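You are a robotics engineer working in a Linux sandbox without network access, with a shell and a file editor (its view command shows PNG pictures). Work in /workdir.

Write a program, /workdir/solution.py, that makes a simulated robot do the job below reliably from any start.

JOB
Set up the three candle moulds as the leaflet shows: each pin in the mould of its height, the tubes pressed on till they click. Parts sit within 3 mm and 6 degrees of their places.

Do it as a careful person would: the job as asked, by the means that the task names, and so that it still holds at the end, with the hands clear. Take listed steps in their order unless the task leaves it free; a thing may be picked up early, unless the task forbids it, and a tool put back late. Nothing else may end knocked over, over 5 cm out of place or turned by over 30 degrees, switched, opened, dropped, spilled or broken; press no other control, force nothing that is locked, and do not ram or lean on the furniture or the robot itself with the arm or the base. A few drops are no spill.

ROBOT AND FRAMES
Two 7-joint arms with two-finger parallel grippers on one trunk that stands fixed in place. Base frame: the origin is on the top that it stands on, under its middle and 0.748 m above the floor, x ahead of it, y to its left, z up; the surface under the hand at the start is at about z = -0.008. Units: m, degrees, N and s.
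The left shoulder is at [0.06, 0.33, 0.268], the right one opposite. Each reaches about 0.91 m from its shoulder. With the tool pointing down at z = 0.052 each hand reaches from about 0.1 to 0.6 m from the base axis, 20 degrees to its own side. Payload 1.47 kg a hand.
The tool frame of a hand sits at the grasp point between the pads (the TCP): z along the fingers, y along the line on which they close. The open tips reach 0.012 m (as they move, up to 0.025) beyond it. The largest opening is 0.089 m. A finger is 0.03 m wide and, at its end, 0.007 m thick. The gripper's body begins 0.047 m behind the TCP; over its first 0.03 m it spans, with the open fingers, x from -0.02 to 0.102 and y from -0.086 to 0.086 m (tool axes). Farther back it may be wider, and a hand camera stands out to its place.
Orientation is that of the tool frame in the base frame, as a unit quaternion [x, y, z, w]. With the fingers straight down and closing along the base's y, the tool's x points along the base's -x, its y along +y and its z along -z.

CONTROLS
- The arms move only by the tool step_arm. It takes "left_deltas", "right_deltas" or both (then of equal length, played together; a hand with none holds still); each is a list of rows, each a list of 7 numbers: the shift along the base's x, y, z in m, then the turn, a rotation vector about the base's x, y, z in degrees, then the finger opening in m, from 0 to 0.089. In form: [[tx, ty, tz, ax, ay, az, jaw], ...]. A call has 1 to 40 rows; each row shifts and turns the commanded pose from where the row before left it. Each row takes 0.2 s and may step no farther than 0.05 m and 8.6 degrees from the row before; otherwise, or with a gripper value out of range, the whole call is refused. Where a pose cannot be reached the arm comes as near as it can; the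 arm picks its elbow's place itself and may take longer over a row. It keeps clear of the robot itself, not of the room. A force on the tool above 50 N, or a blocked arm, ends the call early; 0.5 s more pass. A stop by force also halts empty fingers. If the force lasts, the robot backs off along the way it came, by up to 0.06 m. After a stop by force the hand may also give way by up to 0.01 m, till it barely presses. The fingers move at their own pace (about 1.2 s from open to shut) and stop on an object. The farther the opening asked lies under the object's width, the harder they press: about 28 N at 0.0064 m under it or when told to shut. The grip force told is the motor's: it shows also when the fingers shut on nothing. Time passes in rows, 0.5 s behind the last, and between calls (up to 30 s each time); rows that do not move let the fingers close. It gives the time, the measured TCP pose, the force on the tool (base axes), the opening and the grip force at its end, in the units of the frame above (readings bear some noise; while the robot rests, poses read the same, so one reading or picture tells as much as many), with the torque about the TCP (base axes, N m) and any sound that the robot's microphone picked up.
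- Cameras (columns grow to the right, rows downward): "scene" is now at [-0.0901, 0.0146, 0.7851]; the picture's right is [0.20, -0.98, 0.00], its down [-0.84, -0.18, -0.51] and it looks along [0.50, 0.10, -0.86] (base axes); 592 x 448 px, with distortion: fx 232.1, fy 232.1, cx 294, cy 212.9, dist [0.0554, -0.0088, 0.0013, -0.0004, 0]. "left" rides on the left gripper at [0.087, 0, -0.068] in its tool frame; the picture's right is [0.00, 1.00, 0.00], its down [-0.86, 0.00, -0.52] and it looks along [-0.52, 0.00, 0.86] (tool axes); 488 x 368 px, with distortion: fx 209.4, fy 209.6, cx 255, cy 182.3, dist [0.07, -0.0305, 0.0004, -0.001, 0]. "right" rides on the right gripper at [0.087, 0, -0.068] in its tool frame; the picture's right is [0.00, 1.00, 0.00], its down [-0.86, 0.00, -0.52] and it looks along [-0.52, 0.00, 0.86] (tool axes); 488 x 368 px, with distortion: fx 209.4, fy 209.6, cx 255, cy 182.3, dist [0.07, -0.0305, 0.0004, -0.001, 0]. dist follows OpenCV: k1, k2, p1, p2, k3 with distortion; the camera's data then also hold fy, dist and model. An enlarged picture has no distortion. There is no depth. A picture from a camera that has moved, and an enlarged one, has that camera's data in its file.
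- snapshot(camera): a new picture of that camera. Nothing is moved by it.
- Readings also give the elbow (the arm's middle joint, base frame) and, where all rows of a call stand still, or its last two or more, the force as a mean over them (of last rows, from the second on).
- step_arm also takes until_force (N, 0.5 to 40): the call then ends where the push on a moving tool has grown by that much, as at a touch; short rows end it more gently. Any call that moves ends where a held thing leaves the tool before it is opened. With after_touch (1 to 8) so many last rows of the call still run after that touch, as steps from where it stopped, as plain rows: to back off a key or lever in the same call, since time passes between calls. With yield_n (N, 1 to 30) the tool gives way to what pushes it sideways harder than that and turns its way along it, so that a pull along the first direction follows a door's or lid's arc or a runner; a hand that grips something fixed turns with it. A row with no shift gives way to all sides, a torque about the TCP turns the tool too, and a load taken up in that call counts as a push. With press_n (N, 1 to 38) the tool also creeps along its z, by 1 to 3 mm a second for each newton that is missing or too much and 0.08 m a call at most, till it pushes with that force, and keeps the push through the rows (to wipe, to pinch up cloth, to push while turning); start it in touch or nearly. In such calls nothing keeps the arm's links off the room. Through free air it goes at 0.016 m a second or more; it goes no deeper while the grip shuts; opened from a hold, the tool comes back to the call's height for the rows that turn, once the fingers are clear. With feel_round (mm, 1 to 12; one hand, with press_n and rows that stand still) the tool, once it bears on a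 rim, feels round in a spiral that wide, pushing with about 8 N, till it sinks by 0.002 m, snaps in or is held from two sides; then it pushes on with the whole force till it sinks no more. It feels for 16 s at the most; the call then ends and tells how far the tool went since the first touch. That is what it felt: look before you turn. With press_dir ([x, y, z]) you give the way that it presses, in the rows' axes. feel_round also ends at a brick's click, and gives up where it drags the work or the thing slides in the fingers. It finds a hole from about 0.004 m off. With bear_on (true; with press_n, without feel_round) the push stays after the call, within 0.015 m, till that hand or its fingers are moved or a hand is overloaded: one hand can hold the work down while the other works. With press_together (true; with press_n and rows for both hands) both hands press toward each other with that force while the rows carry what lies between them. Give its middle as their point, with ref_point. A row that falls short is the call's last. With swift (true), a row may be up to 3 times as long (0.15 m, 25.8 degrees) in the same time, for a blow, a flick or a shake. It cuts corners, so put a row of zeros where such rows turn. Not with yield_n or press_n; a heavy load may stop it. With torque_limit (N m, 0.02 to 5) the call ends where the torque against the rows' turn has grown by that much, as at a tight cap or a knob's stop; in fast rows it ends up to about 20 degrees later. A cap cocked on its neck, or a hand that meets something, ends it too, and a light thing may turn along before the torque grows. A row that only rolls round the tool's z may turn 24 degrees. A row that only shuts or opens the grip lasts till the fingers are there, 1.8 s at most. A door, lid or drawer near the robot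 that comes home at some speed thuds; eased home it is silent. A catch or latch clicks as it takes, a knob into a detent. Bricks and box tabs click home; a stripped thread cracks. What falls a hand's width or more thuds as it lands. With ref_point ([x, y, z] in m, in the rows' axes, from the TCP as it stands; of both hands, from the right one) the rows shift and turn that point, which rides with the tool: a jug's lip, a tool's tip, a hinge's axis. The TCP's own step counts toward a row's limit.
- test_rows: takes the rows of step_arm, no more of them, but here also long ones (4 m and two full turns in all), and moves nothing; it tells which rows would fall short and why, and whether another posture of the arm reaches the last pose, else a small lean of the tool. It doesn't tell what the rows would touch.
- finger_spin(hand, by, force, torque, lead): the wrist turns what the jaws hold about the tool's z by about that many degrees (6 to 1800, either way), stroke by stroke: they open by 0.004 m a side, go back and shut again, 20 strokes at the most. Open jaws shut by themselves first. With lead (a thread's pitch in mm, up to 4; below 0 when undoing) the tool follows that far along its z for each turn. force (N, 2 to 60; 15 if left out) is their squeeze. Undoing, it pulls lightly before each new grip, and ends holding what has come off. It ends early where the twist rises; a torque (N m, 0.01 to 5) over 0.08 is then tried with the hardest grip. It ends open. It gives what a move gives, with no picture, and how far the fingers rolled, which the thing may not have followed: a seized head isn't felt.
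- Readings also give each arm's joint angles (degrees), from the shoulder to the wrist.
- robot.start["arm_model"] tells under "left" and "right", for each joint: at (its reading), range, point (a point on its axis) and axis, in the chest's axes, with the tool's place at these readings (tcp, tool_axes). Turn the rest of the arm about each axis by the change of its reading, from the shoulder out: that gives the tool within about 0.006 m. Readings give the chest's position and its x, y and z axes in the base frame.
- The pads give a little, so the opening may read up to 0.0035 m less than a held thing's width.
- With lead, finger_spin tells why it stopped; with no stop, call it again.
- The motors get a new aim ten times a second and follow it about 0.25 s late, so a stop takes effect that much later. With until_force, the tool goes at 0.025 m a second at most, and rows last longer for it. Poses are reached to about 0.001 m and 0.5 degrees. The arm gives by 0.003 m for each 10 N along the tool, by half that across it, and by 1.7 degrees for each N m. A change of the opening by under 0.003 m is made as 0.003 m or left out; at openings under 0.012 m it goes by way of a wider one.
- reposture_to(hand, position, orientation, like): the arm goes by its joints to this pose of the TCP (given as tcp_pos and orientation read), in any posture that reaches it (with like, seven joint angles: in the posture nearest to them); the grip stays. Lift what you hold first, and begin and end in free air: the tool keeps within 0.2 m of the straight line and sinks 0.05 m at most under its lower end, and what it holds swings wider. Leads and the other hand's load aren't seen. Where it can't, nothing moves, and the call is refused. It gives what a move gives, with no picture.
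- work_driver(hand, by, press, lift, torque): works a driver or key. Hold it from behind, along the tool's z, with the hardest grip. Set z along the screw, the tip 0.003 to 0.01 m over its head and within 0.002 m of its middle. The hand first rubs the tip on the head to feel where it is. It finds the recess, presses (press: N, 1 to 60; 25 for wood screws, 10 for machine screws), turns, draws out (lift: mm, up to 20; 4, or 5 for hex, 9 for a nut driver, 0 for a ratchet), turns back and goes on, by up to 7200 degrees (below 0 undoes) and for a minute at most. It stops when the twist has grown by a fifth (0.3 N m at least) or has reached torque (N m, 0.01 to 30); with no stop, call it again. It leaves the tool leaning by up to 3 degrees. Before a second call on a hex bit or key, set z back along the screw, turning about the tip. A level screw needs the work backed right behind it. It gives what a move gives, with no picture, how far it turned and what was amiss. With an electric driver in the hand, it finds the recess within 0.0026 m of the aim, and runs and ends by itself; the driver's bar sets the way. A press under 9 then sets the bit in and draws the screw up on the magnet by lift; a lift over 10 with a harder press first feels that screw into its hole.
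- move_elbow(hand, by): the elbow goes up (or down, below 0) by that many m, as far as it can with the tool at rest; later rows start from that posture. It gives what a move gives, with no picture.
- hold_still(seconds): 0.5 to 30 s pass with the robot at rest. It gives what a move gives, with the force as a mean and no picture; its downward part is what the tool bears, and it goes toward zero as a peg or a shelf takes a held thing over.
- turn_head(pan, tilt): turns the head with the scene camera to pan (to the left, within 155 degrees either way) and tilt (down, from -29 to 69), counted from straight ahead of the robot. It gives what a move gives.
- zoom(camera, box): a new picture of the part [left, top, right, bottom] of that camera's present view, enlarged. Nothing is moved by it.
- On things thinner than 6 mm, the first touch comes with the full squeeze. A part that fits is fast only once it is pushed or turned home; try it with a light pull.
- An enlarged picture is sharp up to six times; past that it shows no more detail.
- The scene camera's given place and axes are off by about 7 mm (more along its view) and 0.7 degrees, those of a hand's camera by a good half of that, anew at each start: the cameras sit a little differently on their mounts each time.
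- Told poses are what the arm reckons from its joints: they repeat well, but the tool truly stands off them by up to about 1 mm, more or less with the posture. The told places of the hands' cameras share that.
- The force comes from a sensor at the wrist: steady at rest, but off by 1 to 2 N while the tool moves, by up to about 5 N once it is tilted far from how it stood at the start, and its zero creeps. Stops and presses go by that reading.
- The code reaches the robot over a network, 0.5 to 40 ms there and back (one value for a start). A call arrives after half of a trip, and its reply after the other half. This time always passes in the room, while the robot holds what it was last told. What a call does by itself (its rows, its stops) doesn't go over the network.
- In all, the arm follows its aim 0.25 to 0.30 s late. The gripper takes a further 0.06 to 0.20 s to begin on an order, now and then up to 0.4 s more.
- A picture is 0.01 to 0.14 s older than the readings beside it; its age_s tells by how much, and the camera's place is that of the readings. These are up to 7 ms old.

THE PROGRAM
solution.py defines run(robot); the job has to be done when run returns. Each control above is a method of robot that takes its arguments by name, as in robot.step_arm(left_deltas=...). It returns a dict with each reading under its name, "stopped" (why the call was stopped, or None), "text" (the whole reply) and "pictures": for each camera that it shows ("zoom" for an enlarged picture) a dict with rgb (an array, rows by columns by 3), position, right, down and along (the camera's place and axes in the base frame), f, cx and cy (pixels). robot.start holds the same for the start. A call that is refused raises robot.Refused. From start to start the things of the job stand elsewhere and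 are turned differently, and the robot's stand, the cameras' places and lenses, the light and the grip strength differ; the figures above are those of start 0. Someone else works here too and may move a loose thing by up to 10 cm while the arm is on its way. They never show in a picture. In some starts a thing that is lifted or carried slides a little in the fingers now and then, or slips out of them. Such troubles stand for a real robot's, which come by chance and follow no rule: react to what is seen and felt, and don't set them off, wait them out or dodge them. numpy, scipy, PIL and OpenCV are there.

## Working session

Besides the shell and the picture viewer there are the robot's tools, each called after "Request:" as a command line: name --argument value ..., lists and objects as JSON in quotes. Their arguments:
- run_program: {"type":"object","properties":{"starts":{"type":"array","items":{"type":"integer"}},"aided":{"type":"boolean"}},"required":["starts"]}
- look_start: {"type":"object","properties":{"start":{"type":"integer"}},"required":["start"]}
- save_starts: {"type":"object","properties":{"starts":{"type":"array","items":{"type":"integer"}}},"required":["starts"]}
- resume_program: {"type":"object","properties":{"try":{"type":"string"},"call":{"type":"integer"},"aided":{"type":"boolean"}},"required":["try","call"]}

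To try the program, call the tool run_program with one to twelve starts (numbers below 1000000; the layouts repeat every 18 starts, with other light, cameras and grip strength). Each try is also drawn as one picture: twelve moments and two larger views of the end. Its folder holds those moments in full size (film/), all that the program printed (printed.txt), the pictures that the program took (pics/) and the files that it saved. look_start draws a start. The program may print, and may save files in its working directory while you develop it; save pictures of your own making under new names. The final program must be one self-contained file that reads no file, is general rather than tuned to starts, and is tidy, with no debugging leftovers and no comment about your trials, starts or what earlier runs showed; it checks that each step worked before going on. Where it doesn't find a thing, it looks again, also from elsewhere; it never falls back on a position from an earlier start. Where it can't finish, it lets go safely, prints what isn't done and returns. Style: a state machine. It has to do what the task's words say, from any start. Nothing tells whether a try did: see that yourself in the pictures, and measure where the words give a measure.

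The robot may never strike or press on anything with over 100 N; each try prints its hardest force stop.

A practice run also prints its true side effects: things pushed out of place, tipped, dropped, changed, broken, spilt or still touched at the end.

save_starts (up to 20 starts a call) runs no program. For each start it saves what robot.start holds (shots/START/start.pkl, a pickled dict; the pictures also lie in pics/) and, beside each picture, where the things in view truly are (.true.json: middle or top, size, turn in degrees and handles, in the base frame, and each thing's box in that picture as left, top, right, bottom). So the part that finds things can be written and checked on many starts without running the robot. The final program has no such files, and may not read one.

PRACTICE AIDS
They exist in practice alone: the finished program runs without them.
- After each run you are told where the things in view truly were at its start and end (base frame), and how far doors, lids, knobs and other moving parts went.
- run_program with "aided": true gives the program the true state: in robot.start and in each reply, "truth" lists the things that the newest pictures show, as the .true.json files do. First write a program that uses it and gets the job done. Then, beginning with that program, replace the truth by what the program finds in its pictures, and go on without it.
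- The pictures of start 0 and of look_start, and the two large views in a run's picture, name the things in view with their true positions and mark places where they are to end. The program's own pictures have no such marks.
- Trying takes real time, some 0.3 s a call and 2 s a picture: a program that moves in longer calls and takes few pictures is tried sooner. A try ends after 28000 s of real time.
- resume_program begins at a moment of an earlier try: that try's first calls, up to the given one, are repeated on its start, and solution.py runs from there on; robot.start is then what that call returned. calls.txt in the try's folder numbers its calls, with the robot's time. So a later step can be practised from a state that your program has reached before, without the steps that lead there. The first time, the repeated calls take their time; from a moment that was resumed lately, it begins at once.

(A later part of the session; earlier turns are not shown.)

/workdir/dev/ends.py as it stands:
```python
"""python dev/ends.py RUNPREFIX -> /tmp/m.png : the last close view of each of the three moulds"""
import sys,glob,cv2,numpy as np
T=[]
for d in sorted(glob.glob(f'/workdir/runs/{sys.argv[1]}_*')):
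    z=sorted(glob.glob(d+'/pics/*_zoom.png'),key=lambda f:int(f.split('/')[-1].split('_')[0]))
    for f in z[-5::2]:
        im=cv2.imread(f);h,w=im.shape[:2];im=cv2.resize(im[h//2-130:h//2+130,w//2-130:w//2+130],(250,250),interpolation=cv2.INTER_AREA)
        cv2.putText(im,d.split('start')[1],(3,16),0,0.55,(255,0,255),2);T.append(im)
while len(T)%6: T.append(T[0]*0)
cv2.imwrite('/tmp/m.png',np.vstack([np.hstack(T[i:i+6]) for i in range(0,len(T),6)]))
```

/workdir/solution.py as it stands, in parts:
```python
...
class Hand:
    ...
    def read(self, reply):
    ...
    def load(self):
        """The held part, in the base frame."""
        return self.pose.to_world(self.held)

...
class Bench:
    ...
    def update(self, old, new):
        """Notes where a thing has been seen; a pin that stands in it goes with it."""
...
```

Request:
run_program --starts '[228,229,230,231,232,233,234,235,236,237,238,239]'

```text
start 228: the program ran to its end; ended at 962 s after 504 calls; force stops 0; side effects: none; picture: runs/056_start228/film.png
truly, at the start (base frame, m): mould plate middle [0.232, 0.196, 0.004], turned 177.0 degrees; small mould plug middle [0.354, 0.409, 0.01], turned -90.0 degrees; short wick pin middle [0.251, 0.342, 0.032], turned -90.0 degrees; small centring cap middle [0.361, -0.234, 0.007], turned -3.0 degrees; medium mould plug middle [0.354, 0.333, 0.01], turned -90.0 degrees; medium centring cap middle [0.272, -0.229, 0.007], turned -3.0 degrees; large mould plug middle [0.354, 0.485, 0.01], turned -90.0 degrees; large centring cap middle [0.183, -0.225, 0.007], turned -3.0 degrees; small mould tube middle [0.365, -0.145, 0.024], turned -3.0 degrees; medium mould tube middle [0.188, -0.136, 0.032], turned -3.0 degrees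; large mould tube middle [0.314, -0.353, 0.018], turned -160.0 degrees; leaflet middle [0.542, 0.099, 0.128], turned -93.0 degrees; tube tray middle [0.274, -0.185, 0.001], turned -3.0 degrees; yellow t-shirt middle [0.518, -0.296, 0.03], its own corners (two of the hem, then the upper outer ends) [[0.42, -0.323, -0.001], [0.511, -0.331, -0.003], [0.582, -0.372, 0.0], [0.489, -0.199, -0.003]], the middle of its top edge [0.615, -0.262, 0.006], 23% lying open
truly, at the end (base frame, m): mould plate middle [0.232, 0.196, 0.004], turned 177.0 degrees; small mould plug middle [0.322, 0.191, 0.016], turned -91.0 degrees; short wick pin middle [0.322, 0.192, 0.045], turned -91.0 degrees; small centring cap middle [0.322, 0.192, 0.06], turned 177.0 degrees; medium mould plug middle [0.232, 0.196, 0.016], turned -91.0 degrees; medium centring cap middle [0.232, 0.197, 0.075], turned -3.0 degrees; large mould plug middle [0.143, 0.201, 0.016], turned 74.0 degrees; long wick pin middle [0.143, 0.2, 0.059], turned -136.0 degrees; large centring cap middle [0.143, 0.2, 0.089], turned 177.0 degrees; small mould tube middle [0.322, 0.191, 0.037], turned -64.0 degrees; medium mould tube middle [0.232, 0.196, 0.044], turned -3.0 degrees; large mould tube middle [0.143, 0.201, 0.051], turned -151.0 degrees; plug tray middle [0.31, 0.409, 0.006], turned -90.0 degrees; creased cotton square middle [0.448, 0.874, 0.136], its own corners [[0.279, 1.032, 0.138], [0.259, 0.767, 0.136], [0.602, 0.73, 0.139], [0.622, 0.996, 0.137]], 100% lying open; ironing board middle [0.445, 0.875, -0.306], turned -3.0 degrees; yellow t-shirt middle [0.518, -0.296, 0.03], its own corners (two of the hem, then the upper outer ends) [[0.42, -0.323, -0.001], [0.511, -0.331, -0.003], [0.582, -0.372, 0.0],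 [0.489, -0.199, -0.003]], the middle of its top edge [0.615, -0.262, 0.006], 23% lying open
Setback in VERIFY: the left hand has no clear way to [0.14 0.2  0.14].
All three moulds are set up.

start 229: the program ran to its end; ended at 879 s after 502 calls; force stops 0; side effects: none; picture: runs/056_start229/film.png
truly, at the start (base frame, m): mould plate middle [0.285, 0.103, 0.002], turned -153.0 degrees; small mould plug middle [0.411, 0.404, 0.009], turned -83.0 degrees; small centring cap middle [0.32, -0.279, 0.005], turned -90.0 degrees; medium mould plug middle [0.42, 0.325, 0.009], turned -83.0 degrees; medium centring cap middle [0.32, -0.195, 0.005], turned -90.0 degrees; large mould plug middle [0.402, 0.484, 0.009], turned -83.0 degrees; large centring cap middle [0.321, -0.11, 0.005], turned -90.0 degrees; small mould tube middle [0.388, -0.352, 0.011], turned 93.0 degrees; medium mould tube middle [0.411, -0.111, 0.032], turned -90.0 degrees; large mould tube middle [0.416, -0.235, 0.022], turned -14.0 degrees; leaflet middle [0.625, 0.153, 0.126], turned -90.0 degrees; yellow t-shirt middle [0.613, -0.287, 0.028], its own corners (two of the hem, then the upper outer ends) [[0.517, -0.318, -0.003], [0.609, -0.322, -0.005], [0.681, -0.359, -0.002], [0.58, -0.192, -0.005]], the middle of its top edge [0.708, -0.247, 0.004], 23% lying open; tube tray middle [0.365, -0.195, 0.0], turned -90.0 degrees
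truly, at the end (base frame, m): mould plate middle [0.285, 0.103, 0.002], turned -153.0 degrees; small mould plug middle [0.37, 0.146, 0.015], turned -86.0 degrees; small centring cap middle [0.369, 0.146, 0.062], turned 26.0 degrees; medium mould plug middle [0.286, 0.103, 0.015], turned -91.0 degrees; medium centring cap middle [0.286, 0.103, 0.077], turned -153.0 degrees; large mould plug middle [0.201, 0.06, 0.015], turned 29.0 degrees; long wick pin middle [0.201, 0.06, 0.061], turned -101.0 degrees; large centring cap middle [0.201, 0.06, 0.093], turned 27.0 degrees; small mould tube middle [0.37, 0.146, 0.037], turned -86.0 degrees; medium mould tube middle [0.286, 0.103, 0.045], turned -105.0 degrees; large mould tube middle [0.201, 0.06, 0.053], turned -103.0 degrees; plug tray middle [0.364, 0.399, 0.004], turned -83.0 degrees; iron heat dial middle [0.13, 0.865, 0.218], turned to 0.0 degrees (shut 0.0, open 270.0); creased cotton square middle [0.483, 0.878, 0.134], its own corners [[0.305, 1.028, 0.136], [0.299, 0.762, 0.134], [0.644, 0.743, 0.137], [0.65, 1.009, 0.135]], 100% lying open; iron middle [0.13, 0.881, 0.215], turned -90.0 degrees; ironing board middle [0.479, 0.879, -0.308], turned 0.0 degrees
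truly, parts that move: iron heat dial turns from 0 (shut) to 270 (open) degrees: 0 at the start, 0 to 0 on the way, 0 at the end
Setback in PICK: the medium tube is not where it was.
All three moulds are set up.

start 230: the program ran to its end; ended at 1072 s after 583 calls; force stops 0; side effects: none; picture: runs/056_start230/film.png
truly, at the start (base frame, m): mould plate middle [0.238, 0.073, 0.0], turned -6.0 degrees; small mould plug middle [0.32, 0.391, 0.006], turned -96.0 degrees; small centring cap middle [0.24, -0.253, 0.003], turned -90.0 degrees; medium mould plug middle [0.312, 0.315, 0.006], turned -96.0 degrees; medium centring cap middle [0.24, -0.175, 0.003], turned -90.0 degrees; large mould plug middle [0.328, 0.467, 0.006], turned -96.0 degrees; large centring cap middle [0.24, -0.097, 0.003], turned -90.0 degrees; small mould tube middle [0.348, -0.324, 0.008], turned -108.0 degrees; medium mould tube middle [0.334, -0.097, 0.028], turned -90.0 degrees; large mould tube middle [0.296, -0.243, 0.018], turned 158.0 degrees; leaflet middle [0.543, 0.105, 0.124], turned -91.0 degrees; yellow t-shirt middle [0.541, -0.263, 0.026], its own corners (two of the hem, then the upper outer ends) [[0.445, -0.297, -0.005], [0.537, -0.299, -0.007], [0.61, -0.334, -0.004], [0.505, -0.169, -0.007]], the middle of its top edge [0.635, -0.222, 0.002], 23% lying open; tube tray middle [0.287, -0.175, -0.003], turned -90.0 degrees
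truly, at the end (base frame, m): mould plate middle [0.238, 0.073, 0.0], turned -6.0 degrees; small mould plug middle [0.149, 0.082, 0.012], turned -163.0 degrees; small centring cap middle [0.149, 0.082, 0.056], turned -4.0 degrees; medium mould plug middle [0.238, 0.073, 0.012], turned -90.0 degrees; medium centring cap middle [0.239, 0.073, 0.071], turned 175.0 degrees; large mould plug middle [0.328, 0.064, 0.012], turned -121.0 degrees; long wick pin middle [0.328, 0.064, 0.055], turned -110.0 degrees; large centring cap middle [0.327, 0.064, 0.086], turned -6.0 degrees; small mould tube middle [0.149, 0.082, 0.033], turned -71.0 degrees; medium mould tube middle [0.238, 0.073, 0.04], turned -105.0 degrees; large mould tube middle [0.328, 0.064, 0.048], turned -92.0 degrees; plug tray middle [0.276, 0.395, 0.001], turned -96.0 degrees; creased cotton square middle [0.387, 0.899, 0.132], its own corners [[0.207, 1.045, 0.133], [0.206, 0.779, 0.132], [0.551, 0.767, 0.135], [0.551, 1.033, 0.133]], 100% lying open; ironing board middle [0.384, 0.9, -0.31], turned 1.0 degrees
Setback in PICK: the large plug is not where it was.
Setback in PICK: the left arm fell short.
All three moulds are set up.

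start 231: the program ran to its end; ended at 902 s after 509 calls; force stops 0; side effects: none; picture: runs/056_start231/film.png
truly, at the start (base frame, m): mould plate middle [0.34, 0.112, 0.006], turned -16.0 degrees; small mould plug middle [0.423, 0.361, 0.013], turned -102.0 degrees; short wick pin middle [0.304, 0.316, 0.035], turned -102.0 degrees; small centring cap middle [0.259, -0.279, 0.009], turned -96.0 degrees; medium mould plug middle [0.406, 0.284, 0.013], turned -102.0 degrees; medium wick pin middle [0.335, 0.452, 0.043], turned -102.0 degrees; medium centring cap middle [0.267, -0.199, 0.009], turned -96.0 degrees; large mould plug middle [0.44, 0.437, 0.013], turned -102.0 degrees; long wick pin middle [0.321, 0.381, 0.05], turned -102.0 degrees; large centring cap middle [0.276, -0.12, 0.009], turned -96.0 degrees; small mould tube middle [0.387, -0.268, 0.019], turned -5.0 degrees; medium mould tube middle [0.372, -0.13, 0.035], turned -96.0 degrees; large mould tube middle [0.363, -0.209, 0.042], turned -96.0 degrees; leaflet middle [0.609, 0.058, 0.131], turned -95.0 degrees; yellow t-shirt middle [0.558, -0.327, 0.032], its own corners (two of the hem, then the upper outer ends) [[0.458, -0.347, 0.001], [0.549, -0.361, -0.001], [0.617, -0.407, 0.002], [0.535, -0.228, -0.001]], the middle of its top edge [0.656, -0.298, 0.009], 23% lying open; tube tray middle [0.315, -0.204, 0.003], turned -96.0 degrees
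truly, at the end (base frame, m): mould plate middle [0.34, 0.112, 0.006], turned -16.0 degrees; small mould plug middle [0.251, 0.138, 0.019], turned -142.0 degrees; short wick pin middle [0.251, 0.138, 0.048], turned -94.0 degrees; small centring cap middle [0.252, 0.137, 0.064], turned -18.0 degrees; medium mould plug middle [0.34, 0.112, 0.019], turned -105.0 degrees; medium wick pin middle [0.34, 0.112, 0.056], turned -102.0 degrees; medium centring cap middle [0.34, 0.112, 0.079], turned -16.0 degrees; large mould plug middle [0.429, 0.087, 0.019], turned -52.0 degrees; long wick pin middle [0.429, 0.087, 0.063], turned -101.0 degrees; large centring cap middle [0.43, 0.087, 0.095], turned -18.0 degrees; small mould tube middle [0.251, 0.138, 0.04], turned -63.0 degrees; medium mould tube middle [0.34, 0.112, 0.048], turned -111.0 degrees; large mould tube middle [0.429, 0.087, 0.055], turned -96.0 degrees; plug tray middle [0.379, 0.371, 0.008], turned -102.0 degrees; creased cotton square middle [0.563, 0.845, 0.138], its own corners [[0.404, 1.014, 0.14], [0.367, 0.751, 0.138], [0.707, 0.692, 0.141], [0.744, 0.956, 0.139]], 100% lying open; yellow t-shirt middle [0.558, -0.327, 0.032], its own corners (two of the hem, then the upper outer ends) [[0.458, -0.347, 0.001], [0.549, -0.361, -0.001], [0.617, -0.407, 0.002], [0.535, -0.228, -0.001]], the middle of its top edge [0.656, -0.298, 0.009], 23% lying open
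Setback in PICK: the fingers did not get round the medium plug.
Setback in PICK: the medium plug is not where it was.
Setback in MOUNT: the medium plug slipped out of the left hand.
All three moulds are set up.

start 232: the program ran to its end; ended at 829 s after 483 calls; force stops 0; side effects: none; picture: runs/056_start232/film.png
truly, at the start (base frame, m): mould plate middle [0.373, 0.104, 0.004], turned 153.0 degrees; small mould plug middle [0.439, 0.343, 0.01], turned -99.0 degrees; short wick pin middle [0.332, 0.295, 0.03], turned -99.0 degrees; small centring cap middle [0.292, -0.34, 0.007], turned -97.0 degrees; medium mould plug middle [0.427, 0.271, 0.01], turned -99.0 degrees; medium centring cap middle [0.301, -0.26, 0.007], turned -97.0 degrees; large mould plug middle [0.45, 0.414, 0.01], turned -99.0 degrees; large centring cap middle [0.311, -0.179, 0.007], turned -97.0 degrees; small mould tube middle [0.468, -0.335, 0.012], turned -27.0 degrees; medium mould tube middle [0.4, -0.19, 0.03], turned -97.0 degrees; large mould tube middle [0.39, -0.271, 0.037], turned -97.0 degrees; leaflet middle [0.642, 0.114, 0.129], turned -99.0 degrees; yellow t-shirt middle [0.582, -0.385, 0.03], its own corners (two of the hem, then the upper outer ends) [[0.482, -0.405, -0.001], [0.573, -0.42, -0.002], [0.641, -0.465, 0.0], [0.559, -0.287, -0.003]], the middle of its top edge [0.68, -0.357, 0.007], 23% lying open; tube tray middle [0.346, -0.265, 0.002], turned -97.0 degrees; plug tray middle [0.397, 0.349, 0.005], turned -99.0 degrees
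truly, at the end (base frame, m): mould plate middle [0.373, 0.104, 0.004], turned 153.0 degrees; small mould plug middle [0.45, 0.066, 0.015], turned -106.0 degrees; short wick pin middle [0.45, 0.066, 0.042], turned -72.0 degrees; small centring cap middle [0.45, 0.067, 0.057], turned -26.0 degrees; medium mould plug middle [0.374, 0.105, 0.015], turned -91.0 degrees; medium centring cap middle [0.373, 0.105, 0.071], turned -26.0 degrees; large mould plug middle [0.298, 0.142, 0.015], turned 179.0 degrees; long wick pin middle [0.298, 0.142, 0.056], turned -93.0 degrees; large centring cap middle [0.298, 0.143, 0.085], turned -26.0 degrees; small mould tube middle [0.45, 0.066, 0.035], turned -160.0 degrees; medium mould tube middle [0.374, 0.105, 0.042], turned -126.0 degrees; large mould tube middle [0.298, 0.142, 0.049], turned -100.0 degrees; iron middle [0.238, 0.831, 0.216], turned -97.0 degrees; creased cotton square middle [0.588, 0.787, 0.137], its own corners [[0.429, 0.956, 0.138], [0.392, 0.693, 0.136], [0.732, 0.634, 0.139], [0.769, 0.897, 0.137]], 100% lying open; plug tray middle [0.397, 0.349, 0.005], turned -99.0 degrees; yellow t-shirt middle [0.582, -0.385, 0.03], its own corners (two of the hem, then the upper outer ends) [[0.482, -0.405, -0.001], [0.573, -0.42, -0.002], [0.641, -0.465, 0.0], [0.559, -0.287, -0.003]], the middle of its top edge [0.68, -0.357, 0.007], 23% lying open
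truly, parts that move: iron heat dial turns from 0 (shut) to 270 (open) degrees: 0 at the start, 0 to 0 on the way, 0 at the end
Setback in VERIFY: the large tube is not in its place.
All three moulds are set up.

start 233: the program ran to its end; ended at 930 s after 528 calls; force stops 0; side effects: none; picture: runs/056_start233/film.png
truly, at the start (base frame, m): mould plate middle [0.227, 0.076, -0.002], turned 10.0 degrees; small mould plug middle [0.361, 0.35, 0.005], turned -100.0 degrees; small centring cap middle [0.234, -0.295, 0.001], turned -96.0 degrees; medium mould plug middle [0.347, 0.273, 0.005], turned -100.0 degrees; medium centring cap middle [0.243, -0.216, 0.001], turned -96.0 degrees; large mould plug middle [0.375, 0.426, 0.005], turned -100.0 degrees; large centring cap middle [0.252, -0.136, 0.001], turned -96.0 degrees; small mould tube middle [0.352, -0.324, 0.011], turned -175.0 degrees; medium mould tube middle [0.344, -0.147, 0.027], turned -96.0 degrees; large mould tube middle [0.335, -0.226, 0.034], turned -96.0 degrees; leaflet middle [0.558, 0.055, 0.123], turned -91.0 degrees; yellow t-shirt middle [0.526, -0.33, 0.024], its own corners (two of the hem, then the upper outer ends) [[0.427, -0.355, -0.007], [0.519, -0.365, -0.008], [0.589, -0.407, -0.006], [0.499, -0.233, -0.009]], the middle of its top edge [0.623, -0.297, 0.001], 23% lying open; tube tray middle [0.289, -0.221, -0.004], turned -96.0 degrees
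truly, at the end (base frame, m): mould plate middle [0.279, 0.004, -0.002], turned 9.0 degrees; small mould plug middle [0.188, -0.01, 0.011], turned 179.0 degrees; small centring cap middle [0.188, -0.009, 0.056], turned 8.0 degrees; medium mould plug middle [0.279, 0.005, 0.011], turned -100.0 degrees; medium centring cap middle [0.279, 0.005, 0.071], turned 9.0 degrees; large mould plug middle [0.37, 0.018, 0.011], turned -45.0 degrees; long wick pin middle [0.37, 0.018, 0.055], turned -113.0 degrees; large centring cap middle [0.37, 0.018, 0.086], turned 8.0 degrees; small mould tube middle [0.188, -0.01, 0.032], turned -169.0 degrees; medium mould tube middle [0.279, 0.005, 0.04], turned -110.0 degrees; large mould tube middle [0.37, 0.018, 0.047], turned -96.0 degrees; creased cotton square middle [0.476, 0.841, 0.131], its own corners [[0.309, 1.002, 0.132], [0.285, 0.737, 0.13], [0.627, 0.695, 0.134], [0.651, 0.96, 0.131]], 100% lying open; plug tray middle [0.316, 0.357, 0.0], turned -100.0 degrees; iron middle [0.124, 0.868, 0.209], turned -94.0 degrees; ironing board middle [0.473, 0.843, -0.311], turned -4.0 degrees; yellow t-shirt middle [0.526, -0.33, 0.024], its own corners (two of the hem, then the upper outer ends) [[0.427, -0.355, -0.007], [0.519, -0.365, -0.008], [0.589, -0.407, -0.006], [0.499, -0.233, -0.009]], the middle of its top edge [0.623, -0.297, 0.001], 23% lying open
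Setback in SURVEY: the views of the plate disagree.
All three moulds are set up.

start 234: the program ran to its end; ended at 860 s after 492 calls; force stops 0; side effects: none; picture: runs/056_start234/film.png
truly, at the start (base frame, m): mould plate middle [0.34, 0.156, -0.001], turned 171.0 degrees; small mould plug middle [0.39, 0.412, 0.006], turned -95.0 degrees; short wick pin middle [0.283, 0.354, 0.028], turned -95.0 degrees; small centring cap middle [0.331, -0.256, 0.003], turned -86.0 degrees; medium mould plug middle [0.383, 0.337, 0.006], turned -95.0 degrees; medium centring cap middle [0.326, -0.18, 0.003], turned -86.0 degrees; large mould plug middle [0.396, 0.488, 0.006], turned -95.0 degrees; long wick pin middle [0.286, 0.42, 0.042], turned -95.0 degrees; large centring cap middle [0.322, -0.103, 0.003], turned -86.0 degrees; small mould tube middle [0.451, -0.326, 0.008], turned -123.0 degrees; medium mould tube middle [0.422, -0.097, 0.027], turned -86.0 degrees; large mould tube middle [0.404, -0.222, 0.018], turned -45.0 degrees; tube tray middle [0.377, -0.177, -0.003], turned -86.0 degrees; yellow t-shirt middle [0.629, -0.258, 0.025], its own corners (two of the hem, then the upper outer ends) [[0.534, -0.295, -0.005], [0.626, -0.294, -0.007], [0.701, -0.327, -0.005], [0.59, -0.165, -0.007]], the middle of its top edge [0.721, -0.213, 0.002], 23% lying open; leaflet middle [0.613, 0.183, 0.124], turned -92.0 degrees
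truly, at the end (base frame, m): mould plate middle [0.34, 0.156, -0.001], turned 171.0 degrees; small mould plug middle [0.429, 0.141, 0.011], turned -88.0 degrees; short wick pin middle [0.429, 0.141, 0.04], turned -124.0 degrees; small centring cap middle [0.429, 0.141, 0.056], turned -9.0 degrees; medium mould plug middle [0.34, 0.156, 0.011], turned -91.0 degrees; medium centring cap middle [0.34, 0.157, 0.071], turned -9.0 degrees; large mould plug middle [0.252, 0.169, 0.011], turned -106.0 degrees; long wick pin middle [0.252, 0.169, 0.055], turned -94.0 degrees; large centring cap middle [0.251, 0.169, 0.085], turned -9.0 degrees; small mould tube middle [0.429, 0.141, 0.033], turned -149.0 degrees; medium mould tube middle [0.34, 0.156, 0.04], turned -72.0 degrees; large mould tube middle [0.252, 0.169, 0.047], turned -129.0 degrees; plug tray middle [0.346, 0.416, 0.001], turned -95.0 degrees; creased cotton square middle [0.432, 0.897, 0.132], its own corners [[0.246, 1.036, 0.133], [0.255, 0.771, 0.132], [0.6, 0.771, 0.135], [0.591, 1.037, 0.132]], 100% lying open; ironing board middle [0.428, 0.898, -0.31], turned 3.0 degrees; iron middle [0.079, 0.88, 0.206], turned -87.0 degrees
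Setback in PICK: the medium plug is not where it was.
All three moulds are set up.

start 235: the program ran to its end; ended at 840 s after 473 calls; force stops 0; side effects: none; picture: runs/056_start235/film.png
truly, at the start (base frame, m): mould plate middle [0.258, 0.038, 0.007], turned -159.0 degrees; small mould plug middle [0.397, 0.36, 0.013], turned -95.0 degrees; small centring cap middle [0.269, -0.299, 0.01], turned -94.0 degrees; medium mould plug middle [0.39, 0.282, 0.013], turned -95.0 degrees; medium wick pin middle [0.299, 0.44, 0.043], turned -95.0 degrees; medium centring cap middle [0.274, -0.216, 0.01], turned -94.0 degrees; large mould plug middle [0.405, 0.438, 0.013], turned -95.0 degrees; long wick pin middle [0.29, 0.369, 0.051], turned -95.0 degrees; large centring cap middle [0.279, -0.134, 0.01], turned -94.0 degrees; small mould tube middle [0.383, -0.281, 0.02], turned -44.0 degrees; medium mould tube middle [0.375, -0.14, 0.035], turned -94.0 degrees; large mould tube middle [0.37, -0.222, 0.043], turned -94.0 degrees; leaflet middle [0.597, 0.11, 0.131], turned -93.0 degrees; tube tray middle [0.322, -0.219, 0.005], turned -94.0 degrees; yellow t-shirt middle [0.555, -0.33, 0.033], its own corners (two of the hem, then the upper outer ends) [[0.456, -0.353, 0.002], [0.547, -0.364, 0.0], [0.617, -0.407, 0.003], [0.529, -0.232, 0.0]], the middle of its top edge [0.652, -0.297, 0.009], 23% lying open
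truly, at the end (base frame, m): mould plate middle [0.258, 0.038, 0.007], turned -159.0 degrees; small mould plug middle [0.345, 0.071, 0.019], turned -90.0 degrees; small centring cap middle [0.345, 0.072, 0.065], turned 21.0 degrees; medium mould plug middle [0.259, 0.038, 0.019], turned -107.0 degrees; medium centring cap middle [0.258, 0.038, 0.08], turned 22.0 degrees; large mould plug middle [0.173, 0.006, 0.019], turned 142.0 degrees; long wick pin middle [0.173, 0.005, 0.064], turned -96.0 degrees; large centring cap middle [0.173, 0.005, 0.095], turned -161.0 degrees; small mould tube middle [0.345, 0.071, 0.041], turned -79.0 degrees; medium mould tube middle [0.259, 0.038, 0.048], turned -109.0 degrees; large mould tube middle [0.173, 0.006, 0.056], turned -123.0 degrees; creased cotton square middle [0.516, 0.842, 0.139], its own corners [[0.35, 1.005, 0.14], [0.323, 0.74, 0.139], [0.665, 0.694, 0.142], [0.692, 0.959, 0.14]], 100% lying open; plug tray middle [0.352, 0.365, 0.009], turned -95.0 degrees; ironing board middle [0.512, 0.844, -0.303], turned -5.0 degrees; yellow t-shirt middle [0.555, -0.33, 0.033], its own corners (two of the hem, then the upper outer ends) [[0.456, -0.353, 0.002], [0.547, -0.364, 0.0], [0.617, -0.407, 0.003], [0.529, -0.232, 0.0]], the middle of its top edge [0.652, -0.297, 0.009], 23% lying open
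All three moulds are set up.

start 236: the program ran to its end; ended at 943 s after 514 calls; force stops 0; side effects: none; picture: runs/056_start236/film.png
truly, at the start (base frame, m): mould plate middle [0.354, 0.087, -0.001], turned -30.0 degrees; small mould plug middle [0.356, 0.367, 0.006], turned -98.0 degrees; small centring cap middle [0.472, -0.238, 0.002], turned 4.0 degrees; medium mould plug middle [0.345, 0.292, 0.006], turned -98.0 degrees; medium centring cap middle [0.386, -0.243, 0.002], turned 4.0 degrees; large mould plug middle [0.366, 0.442, 0.006], turned -98.0 degrees; large centring cap middle [0.3, -0.249, 0.002], turned 4.0 degrees; small mould tube middle [0.395, -0.338, 0.008], turned 14.0 degrees; medium mould tube middle [0.294, -0.155, 0.027], turned 4.0 degrees; large mould tube middle [0.391, -0.178, 0.018], turned 89.0 degrees; tube tray middle [0.383, -0.196, -0.003], turned 4.0 degrees; leaflet middle [0.62, 0.224, 0.124], turned -88.0 degrees; yellow t-shirt middle [0.632, -0.28, 0.025], its own corners (two of the hem, then the upper outer ends) [[0.537, -0.316, -0.005], [0.629, -0.315, -0.007], [0.704, -0.348, -0.005], [0.594, -0.186, -0.008]], the middle of its top edge [0.725, -0.235, 0.002], 23% lying open
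truly, at the end (base frame, m): mould plate middle [0.272, 0.136, -0.001], turned -30.0 degrees; small mould plug middle [0.195, 0.18, 0.011], turned -107.0 degrees; small centring cap middle [0.196, 0.181, 0.056], turned 150.0 degrees; medium mould plug middle [0.273, 0.136, 0.011], turned -93.0 degrees; medium centring cap middle [0.273, 0.137, 0.07], turned -31.0 degrees; large mould plug middle [0.35, 0.09, 0.011], turned -105.0 degrees; long wick pin middle [0.35, 0.09, 0.055], turned -145.0 degrees; large centring cap middle [0.35, 0.09, 0.085], turned -30.0 degrees; small mould tube middle [0.195, 0.18, 0.032], turned -75.0 degrees; medium mould tube middle [0.273, 0.136, 0.04], turned -11.0 degrees; large mould tube middle [0.35, 0.09, 0.047], turned -85.0 degrees; creased cotton square middle [0.441, 0.877, 0.132], its own corners [[0.256, 1.017, 0.133], [0.264, 0.751, 0.132], [0.609, 0.75, 0.135], [0.601, 1.016, 0.132]], 100% lying open; plug tray middle [0.313, 0.373, 0.001], turned -98.0 degrees; iron heat dial middle [0.089, 0.847, 0.206], turned to 0.0 degrees (shut 0.0, open 270.0); iron middle [0.089, 0.861, 0.203], turned -87.0 degrees; ironing board middle [0.438, 0.878, -0.31], turned 3.0 degrees
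truly, parts that move: iron heat dial turns from 0 (shut) to 270 (open) degrees: 0 at the start, 0 to 0 on the way, 0 at the end
Setback in SURVEY: the views of the plate disagree.
All three moulds are set up.

start 237: the program ran to its end; ended at 879 s after 488 calls; force stops 0; side effects: none; picture: runs/056_start237/film.png
truly, at the start (base frame, m): mould plate middle [0.254, 0.099, 0.006], turned -49.0 degrees; small mould plug middle [0.364, 0.371, 0.012], turned -96.0 degrees; small centring cap middle [0.229, -0.302, 0.008], turned -95.0 degrees; medium mould plug middle [0.356, 0.294, 0.012], turned -96.0 degrees; medium centring cap middle [0.236, -0.22, 0.008], turned -95.0 degrees; large mould plug middle [0.372, 0.447, 0.012], turned -96.0 degrees; large centring cap middle [0.243, -0.138, 0.008], turned -95.0 degrees; small mould tube middle [0.295, -0.286, 0.018], turned -29.0 degrees; medium mould tube middle [0.341, -0.146, 0.034], turned -95.0 degrees; large mould tube middle [0.334, -0.228, 0.041], turned -95.0 degrees; leaflet middle [0.564, 0.143, 0.13], turned -92.0 degrees; yellow t-shirt middle [0.525, -0.336, 0.032], its own corners (two of the hem, then the upper outer ends) [[0.426, -0.359, 0.001], [0.517, -0.371, -0.001], [0.587, -0.413, 0.002], [0.499, -0.238, -0.001]], the middle of its top edge [0.622, -0.304, 0.008], 23% lying open; tube tray middle [0.285, -0.224, 0.003], turned -95.0 degrees
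truly, at the end (base frame, m): mould plate middle [0.311, 0.069, 0.006], turned -49.0 degrees; small mould plug middle [0.251, 0.136, 0.018], turned -154.0 degrees; small centring cap middle [0.252, 0.137, 0.063], turned -50.0 degrees; medium mould plug middle [0.311, 0.069, 0.018], turned -108.0 degrees; medium centring cap middle [0.31, 0.069, 0.078], turned -48.0 degrees; large mould plug middle [0.371, 0.001, 0.018], turned -106.0 degrees; long wick pin middle [0.371, 0.001, 0.062], turned -94.0 degrees; large centring cap middle [0.371, 0.002, 0.092], turned -49.0 degrees; small mould tube middle [0.251, 0.136, 0.039], turned -72.0 degrees; medium mould tube middle [0.311, 0.069, 0.047], turned -95.0 degrees; large mould tube middle [0.371, 0.001, 0.054], turned -95.0 degrees; creased cotton square middle [0.489, 0.836, 0.138], its own corners [[0.324, 0.999, 0.139], [0.296, 0.735, 0.138], [0.638, 0.688, 0.141], [0.666, 0.953, 0.139]], 100% lying open; plug tray middle [0.32, 0.376, 0.007], turned -96.0 degrees; iron middle [0.137, 0.867, 0.213], turned -95.0 degrees; ironing board middle [0.486, 0.838, -0.304], turned -5.0 degrees; yellow t-shirt middle [0.525, -0.336, 0.032], its own corners (two of the hem, then the upper outer ends) [[0.426, -0.359, 0.001], [0.517, -0.371, -0.001], [0.587, -0.413, 0.002], [0.499, -0.238, -0.001]], the middle of its top edge [0.622, -0.304, 0.008], 23% lying open
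Setback in SURVEY: the views of the plate disagree.
All three moulds are set up.

start 238: the program ran to its end; ended at 889 s after 516 calls; force stops 0; side effects: none; picture: runs/056_start238/film.png
truly, at the start (base frame, m): mould plate middle [0.312, 0.196, 0.0], turned -143.0 degrees; small mould plug middle [0.375, 0.442, 0.006], turned -91.0 degrees; short wick pin middle [0.275, 0.38, 0.027], turned -91.0 degrees; small centring cap middle [0.271, -0.246, 0.002], turned -91.0 degrees; medium mould plug middle [0.374, 0.369, 0.006], turned -91.0 degrees; medium wick pin middle [0.278, 0.509, 0.034], turned -91.0 degrees; medium centring cap middle [0.273, -0.161, 0.002], turned -91.0 degrees; large mould plug middle [0.377, 0.515, 0.006], turned -91.0 degrees; long wick pin middle [0.277, 0.444, 0.041], turned -91.0 degrees; large centring cap middle [0.275, -0.076, 0.002], turned -91.0 degrees; small mould tube middle [0.341, -0.222, 0.012], turned 86.0 degrees; medium mould tube middle [0.368, -0.078, 0.026], turned -91.0 degrees; large mould tube middle [0.367, -0.151, 0.017], turned 18.0 degrees; yellow t-shirt middle [0.566, -0.258, 0.026], its own corners (two of the hem, then the upper outer ends) [[0.469, -0.288, -0.005], [0.561, -0.293, -0.006], [0.633, -0.331, -0.004], [0.534, -0.162, -0.007]], the middle of its top edge [0.662, -0.22, 0.003], 23% lying open; leaflet middle [0.585, 0.088, 0.125], turned -87.0 degrees; tube tray middle [0.32, -0.162, -0.003], turned -91.0 degrees
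truly, at the end (base frame, m): mould plate middle [0.312, 0.196, 0.0], turned -143.0 degrees; small mould plug middle [0.381, 0.247, 0.011], turned -122.0 degrees; short wick pin middle [0.382, 0.247, 0.039], turned -92.0 degrees; small centring cap middle [0.382, 0.247, 0.054], turned 38.0 degrees; medium mould plug middle [0.312, 0.196, 0.011], turned -115.0 degrees; medium centring cap middle [0.313, 0.196, 0.068], turned -144.0 degrees; large mould plug middle [0.243, 0.144, 0.011], turned 176.0 degrees; long wick pin middle [0.243, 0.144, 0.053], turned -94.0 degrees; large centring cap middle [0.244, 0.144, 0.082], turned -142.0 degrees; small mould tube middle [0.381, 0.247, 0.032], turned -107.0 degrees; medium mould tube middle [0.312, 0.196, 0.039], turned -102.0 degrees; large mould tube middle [0.243, 0.144, 0.046], turned -120.0 degrees; plug tray middle [0.333, 0.443, 0.001], turned -91.0 degrees; creased cotton square middle [0.457, 0.909, 0.133], its own corners [[0.282, 1.062, 0.134], [0.271, 0.796, 0.132], [0.615, 0.771, 0.135], [0.626, 1.037, 0.133]], 100% lying open
Setback in PICK: the large tube is not where it was.
All three moulds are set up.

start 239: the program ran to its end; ended at 839 s after 482 calls; force stops 0; side effects: none; picture: runs/056_start239/film.png
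truly, at the start (base frame, m): mould plate middle [0.342, 0.082, 0.001], turned 129.0 degrees; small mould plug middle [0.421, 0.379, 0.008], turned -91.0 degrees; small centring cap middle [0.33, -0.304, 0.005], turned -79.0 degrees; medium mould plug middle [0.42, 0.295, 0.008], turned -91.0 degrees; medium wick pin middle [0.309, 0.456, 0.041], turned -91.0 degrees; medium centring cap middle [0.316, -0.228, 0.005], turned -79.0 degrees; large mould plug middle [0.422, 0.463, 0.008], turned -91.0 degrees; long wick pin middle [0.306, 0.379, 0.049], turned -91.0 degrees; large centring cap middle [0.301, -0.152, 0.005], turned -79.0 degrees; small mould tube middle [0.487, -0.381, 0.011], turned -23.0 degrees; medium mould tube middle [0.392, -0.135, 0.032], turned -79.0 degrees; large mould tube middle [0.387, -0.204, 0.022], turned -6.0 degrees; leaflet middle [0.626, 0.084, 0.125], turned -87.0 degrees; yellow t-shirt middle [0.607, -0.316, 0.027], its own corners (two of the hem, then the upper outer ends) [[0.51, -0.346, -0.004], [0.601, -0.351, -0.006], [0.674, -0.39, -0.003], [0.575, -0.22, -0.006]], the middle of its top edge [0.702, -0.278, 0.003], 23% lying open; tube tray middle [0.361, -0.22, -0.001], turned -79.0 degrees
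truly, at the end (base frame, m): mould plate middle [0.342, 0.082, 0.001], turned 129.0 degrees; small mould plug middle [0.405, 0.005, 0.015], turned -98.0 degrees; small centring cap middle [0.405, 0.005, 0.064], turned -52.0 degrees; medium mould plug middle [0.342, 0.083, 0.015], turned -119.0 degrees; medium centring cap middle [0.343, 0.083, 0.08], turned -51.0 degrees; large mould plug middle [0.28, 0.158, 0.015], turned -136.0 degrees; long wick pin middle [0.28, 0.158, 0.063], turned -93.0 degrees; large centring cap middle [0.28, 0.158, 0.096], turned -51.0 degrees; small mould tube middle [0.405, 0.005, 0.038], turned 65.0 degrees; medium mould tube middle [0.342, 0.083, 0.046], turned -49.0 degrees; large mould tube middle [0.28, 0.158, 0.054], turned -95.0 degrees; creased cotton square middle [0.499, 0.851, 0.133], its own corners [[0.324, 1.004, 0.135], [0.313, 0.738, 0.133], [0.657, 0.713, 0.136], [0.668, 0.979, 0.134]], 100% lying open; plug tray middle [0.372, 0.38, 0.004], turned -91.0 degrees; ironing board middle [0.495, 0.853, -0.309], turned -1.0 degrees
All three moulds are set up.
```

```bash
cd /workdir; python dev/ends.py 056; python - <<'EOF'
import numpy as np
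# plate (x,y,z,yaw), then plugs, tubes, caps (x,y,z) in mm as printed after the run, and the caps' turns
E={228:((232,196,4,177),[(322,191,16),(232,196,16),(143,201,16)],[(322,191,37),(232,196,44),(143,201,51)],[(322,192,60),(232,197,75),(143,200,89)],(177,-3,177)),
229:((285,103,2,-153),[(370,146,15),(286,103,15),(201,60,15)],[(370,146,37),(286,103,45),(201,60,53)],[(369,146,62),(286,103,77),(201,60,93)],(26,-153,27)),
230:((238,73,0,-6),[(149,82,12),(238,73,12),(328,64,12)],[(149,82,33),(238,73,40),(328,64,48)],[(149,82,56),(239,73,71),(327,64,86)],(-4,175,-6)),
231:((340,112,6,-16),[(251,138,19),(340,112,19),(429,87,19)],[(251,138,40),(340,112,48),(429,87,55)],[(252,137,64),(340,112,79),(430,87,95)],(-18,-16,-18)),
232:((373,104,4,153),[(450,66,15),(374,105,15),(298,142,15)],[(450,66,35),(374,105,42),(298,142,49)],[(450,67,57),(373,105,71),(298,143,85)],(-26,-26,-26)),
233:((279,4,-2,9),[(188,-10,11),(279,5,11),(370,18,11)],[(188,-10,32),(279,5,40),(370,18,47)],[(188,-9,56),(279,5,71),(370,18,86)],(8,9,8)),
234:((340,156,-1,171),[(429,141,11),(340,156,11),(252,169,11)],[(429,141,33),(340,156,40),(252,169,47)],[(429,141,56),(340,157,71),(251,169,85)],(-9,-9,-9)),
235:((258,38,7,-159),[(345,71,19),(259,38,19),(173,6,19)],[(345,71,41),(259,38,48),(173,6,56)],[(345,72,65),(258,38,80),(173,5,95)],(21,22,-161)),
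236:((272,136,-1,-30),[(195,180,11),(273,136,11),(350,90,11)],[(195,180,32),(273,136,40),(350,90,47)],[(196,181,56),(273,137,70),(350,90,85)],(150,-31,-30)),
237:((311,69,6,-49),[(251,136,18),(311,69,18),(371,1,18)],[(251,136,39),(311,69,47),(371,1,54)],[(252,137,63),(310,69,78),(371,2,92)],(-50,-48,-49)),
238:((312,196,0,-143),[(381,247,11),(312,196,11),(243,144,11)],[(381,247,32),(312,196,39),(243,144,46)],[(382,247,54),(313,196,68),(244,144,82)],(38,-144,-142)),
239:((342,82,1,129),[(405,5,15),(342,83,15),(280,158,15)],[(405,5,38),(342,83,46),(280,158,54)],[(405,5,64),(343,83,80),(280,158,96)],(-52,-51,-51))}
L=np.array([50,65,80])
for n,(p,pl,tu,ca,yw) in E.items():
    pl,tu,ca=map(np.array,(pl,tu,ca));s=np.linalg.norm(pl[2]-pl[0])/184
    seat=np.array(p[:2])+np.outer([-1,0,1],[np.cos(np.radians(p[3])),np.sin(np.radians(p[3]))])*92*s
    print(n,'off %.1f mm'%max(np.linalg.norm(a[:,:2]-seat,axis=1).max() for a in (pl,tu,ca)),'tube high',(tu[:,2]-pl[:,2]-s*(7+L/2-10.7)).round(1),'cap high',(ca[:,2]-pl[:,2]-s*(L-1+7-10.7)).round(1),'turn',np.abs((np.array(yw)-p[3]+90)%180-90).max())
EOF
cmp solution.py dev/final_v2.py && cmp solution.py runs/056_start228/solution.py && echo "solution.py is the tested one"
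```

```text
228 off 1.0 mm tube high [ 0.2 -0.1 -0.4] cap high [-0.1  0.2 -0.4] turn 0
229 off 1.0 mm tube high [0.  0.3 0.6] cap high [ 0.3 -0.1  0.4] turn 1
230 off 1.0 mm tube high [ 0.2 -0.2  0.5] cap high [-0.3  0.   0.4] turn 2
231 off 1.1 mm tube high [-0.4  0.  -0.5] cap high [-0.6 -0.7  0.2] turn 2
232 off 2.0 mm tube high [0.3 0.4 0.5] cap high [0.2 0.3 0.5] turn 1
233 off 1.4 mm tube high [-0.3  0.2 -0.3] cap high [-0.3 -0.3 -0.4] turn 1
234 off 1.1 mm tube high [1.3 1.  0.6] cap high [0.9 1.3 0.7] turn 0
235 off 1.6 mm tube high [0.7 0.2 0.7] cap high [0.7 0.7 0.8] turn 2
236 off 1.6 mm tube high [0.3 0.9 0.6] cap high [0.9 0.3 0.7] turn 1
237 off 1.4 mm tube high [0.1 0.7 0.4] cap high [0.5 0.8 0.1] turn 1
238 off 1.5 mm tube high [1.1 1.  1. ] cap high [0.6 0.6 0.5] turn 1
239 off 1.4 mm tube high [0.1 0.1 0. ] cap high [0.4 0.3 0.1] turn 1
solution.py is the tested one
```

View /tmp/m.png

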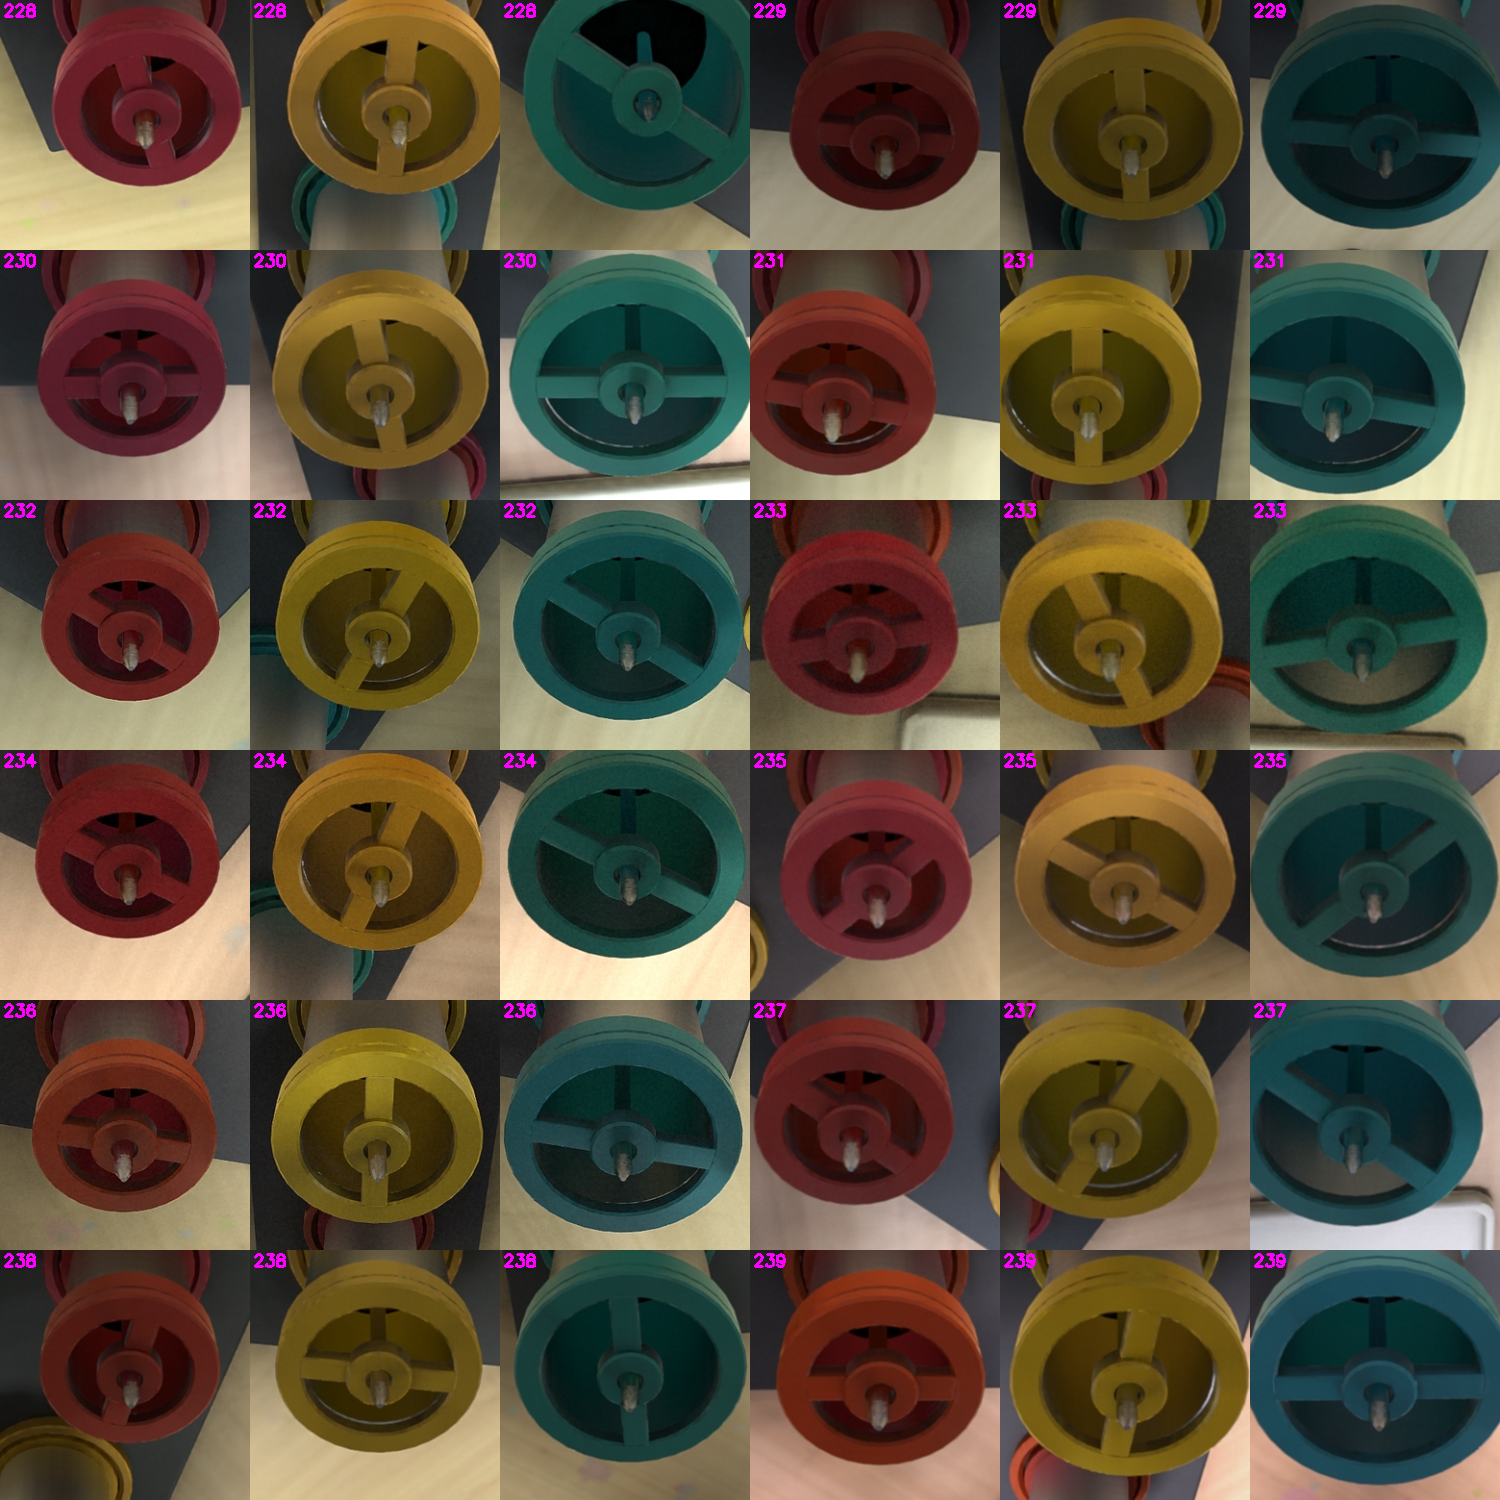

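```bash
cd /workdir && cmp solution.py dev/final_v2.py && cmp solution.py runs/056_start228/solution.py && echo "solution.py is the tested one"; python - <<'EOF'
import glob,os,pickle
for lay,ref in ((0,'234: tubes 33 40 47 caps 56 71 85'),(4,'238: tubes 32 39 46 caps 54 68 82'),(16,'232: tubes 35 42 49 caps 57 71 85')):
    print(ref);n=0
    for d in sorted(glob.glob('runs/0[2345]*'),reverse=True):
        if int(d.split('start')[1])%18!=lay or not os.path.exists(d+'/rec.pkl') or 'All three' not in open(d+'/printed.txt').read(): continue
        T={};snaps=0
        for m,k,r in pickle.load(open(d+'/rec.pkl','rb'))['calls']:
            if isinstance(r,str): continue
            snaps+=any(s in str(r.get('heard')) for s in ('snap','click'));t=r.get('truth')
            if t: T.update({x['name']:x for x in (t['things'] if isinstance(t,dict) else t)})
        if not T: continue
        print('   ',d,'clicks heard',snaps,[[round(T[f'{s} {k}']['centre'][2]*1000) for s in ('small','medium','large')] for k in ('mould tube','centring cap')]);n+=1
        if n==2: break
EOF
```

```text
solution.py is the tested one
234: tubes 33 40 47 caps 56 71 85
    runs/046_start144 clicks heard 3 [[33, 40, 47], [56, 71, 85]]
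    runs/040_start126 clicks heard 3 [[33, 40, 47], [56, 71, 85]]
238: tubes 32 39 46 caps 54 68 82
    runs/050_start148 clicks heard 3 [[32, 39, 46], [54, 68, 82]]
    runs/044_start130 clicks heard 3 [[32, 39, 46], [54, 68, 82]]
232: tubes 35 42 49 caps 57 71 85
    runs/046_start142 clicks heard 3 [[35, 42, 49], [57, 71, 85]]
    runs/037_start106 clicks heard 3 [[35, 42, 49], [57, 71, 85]]
```

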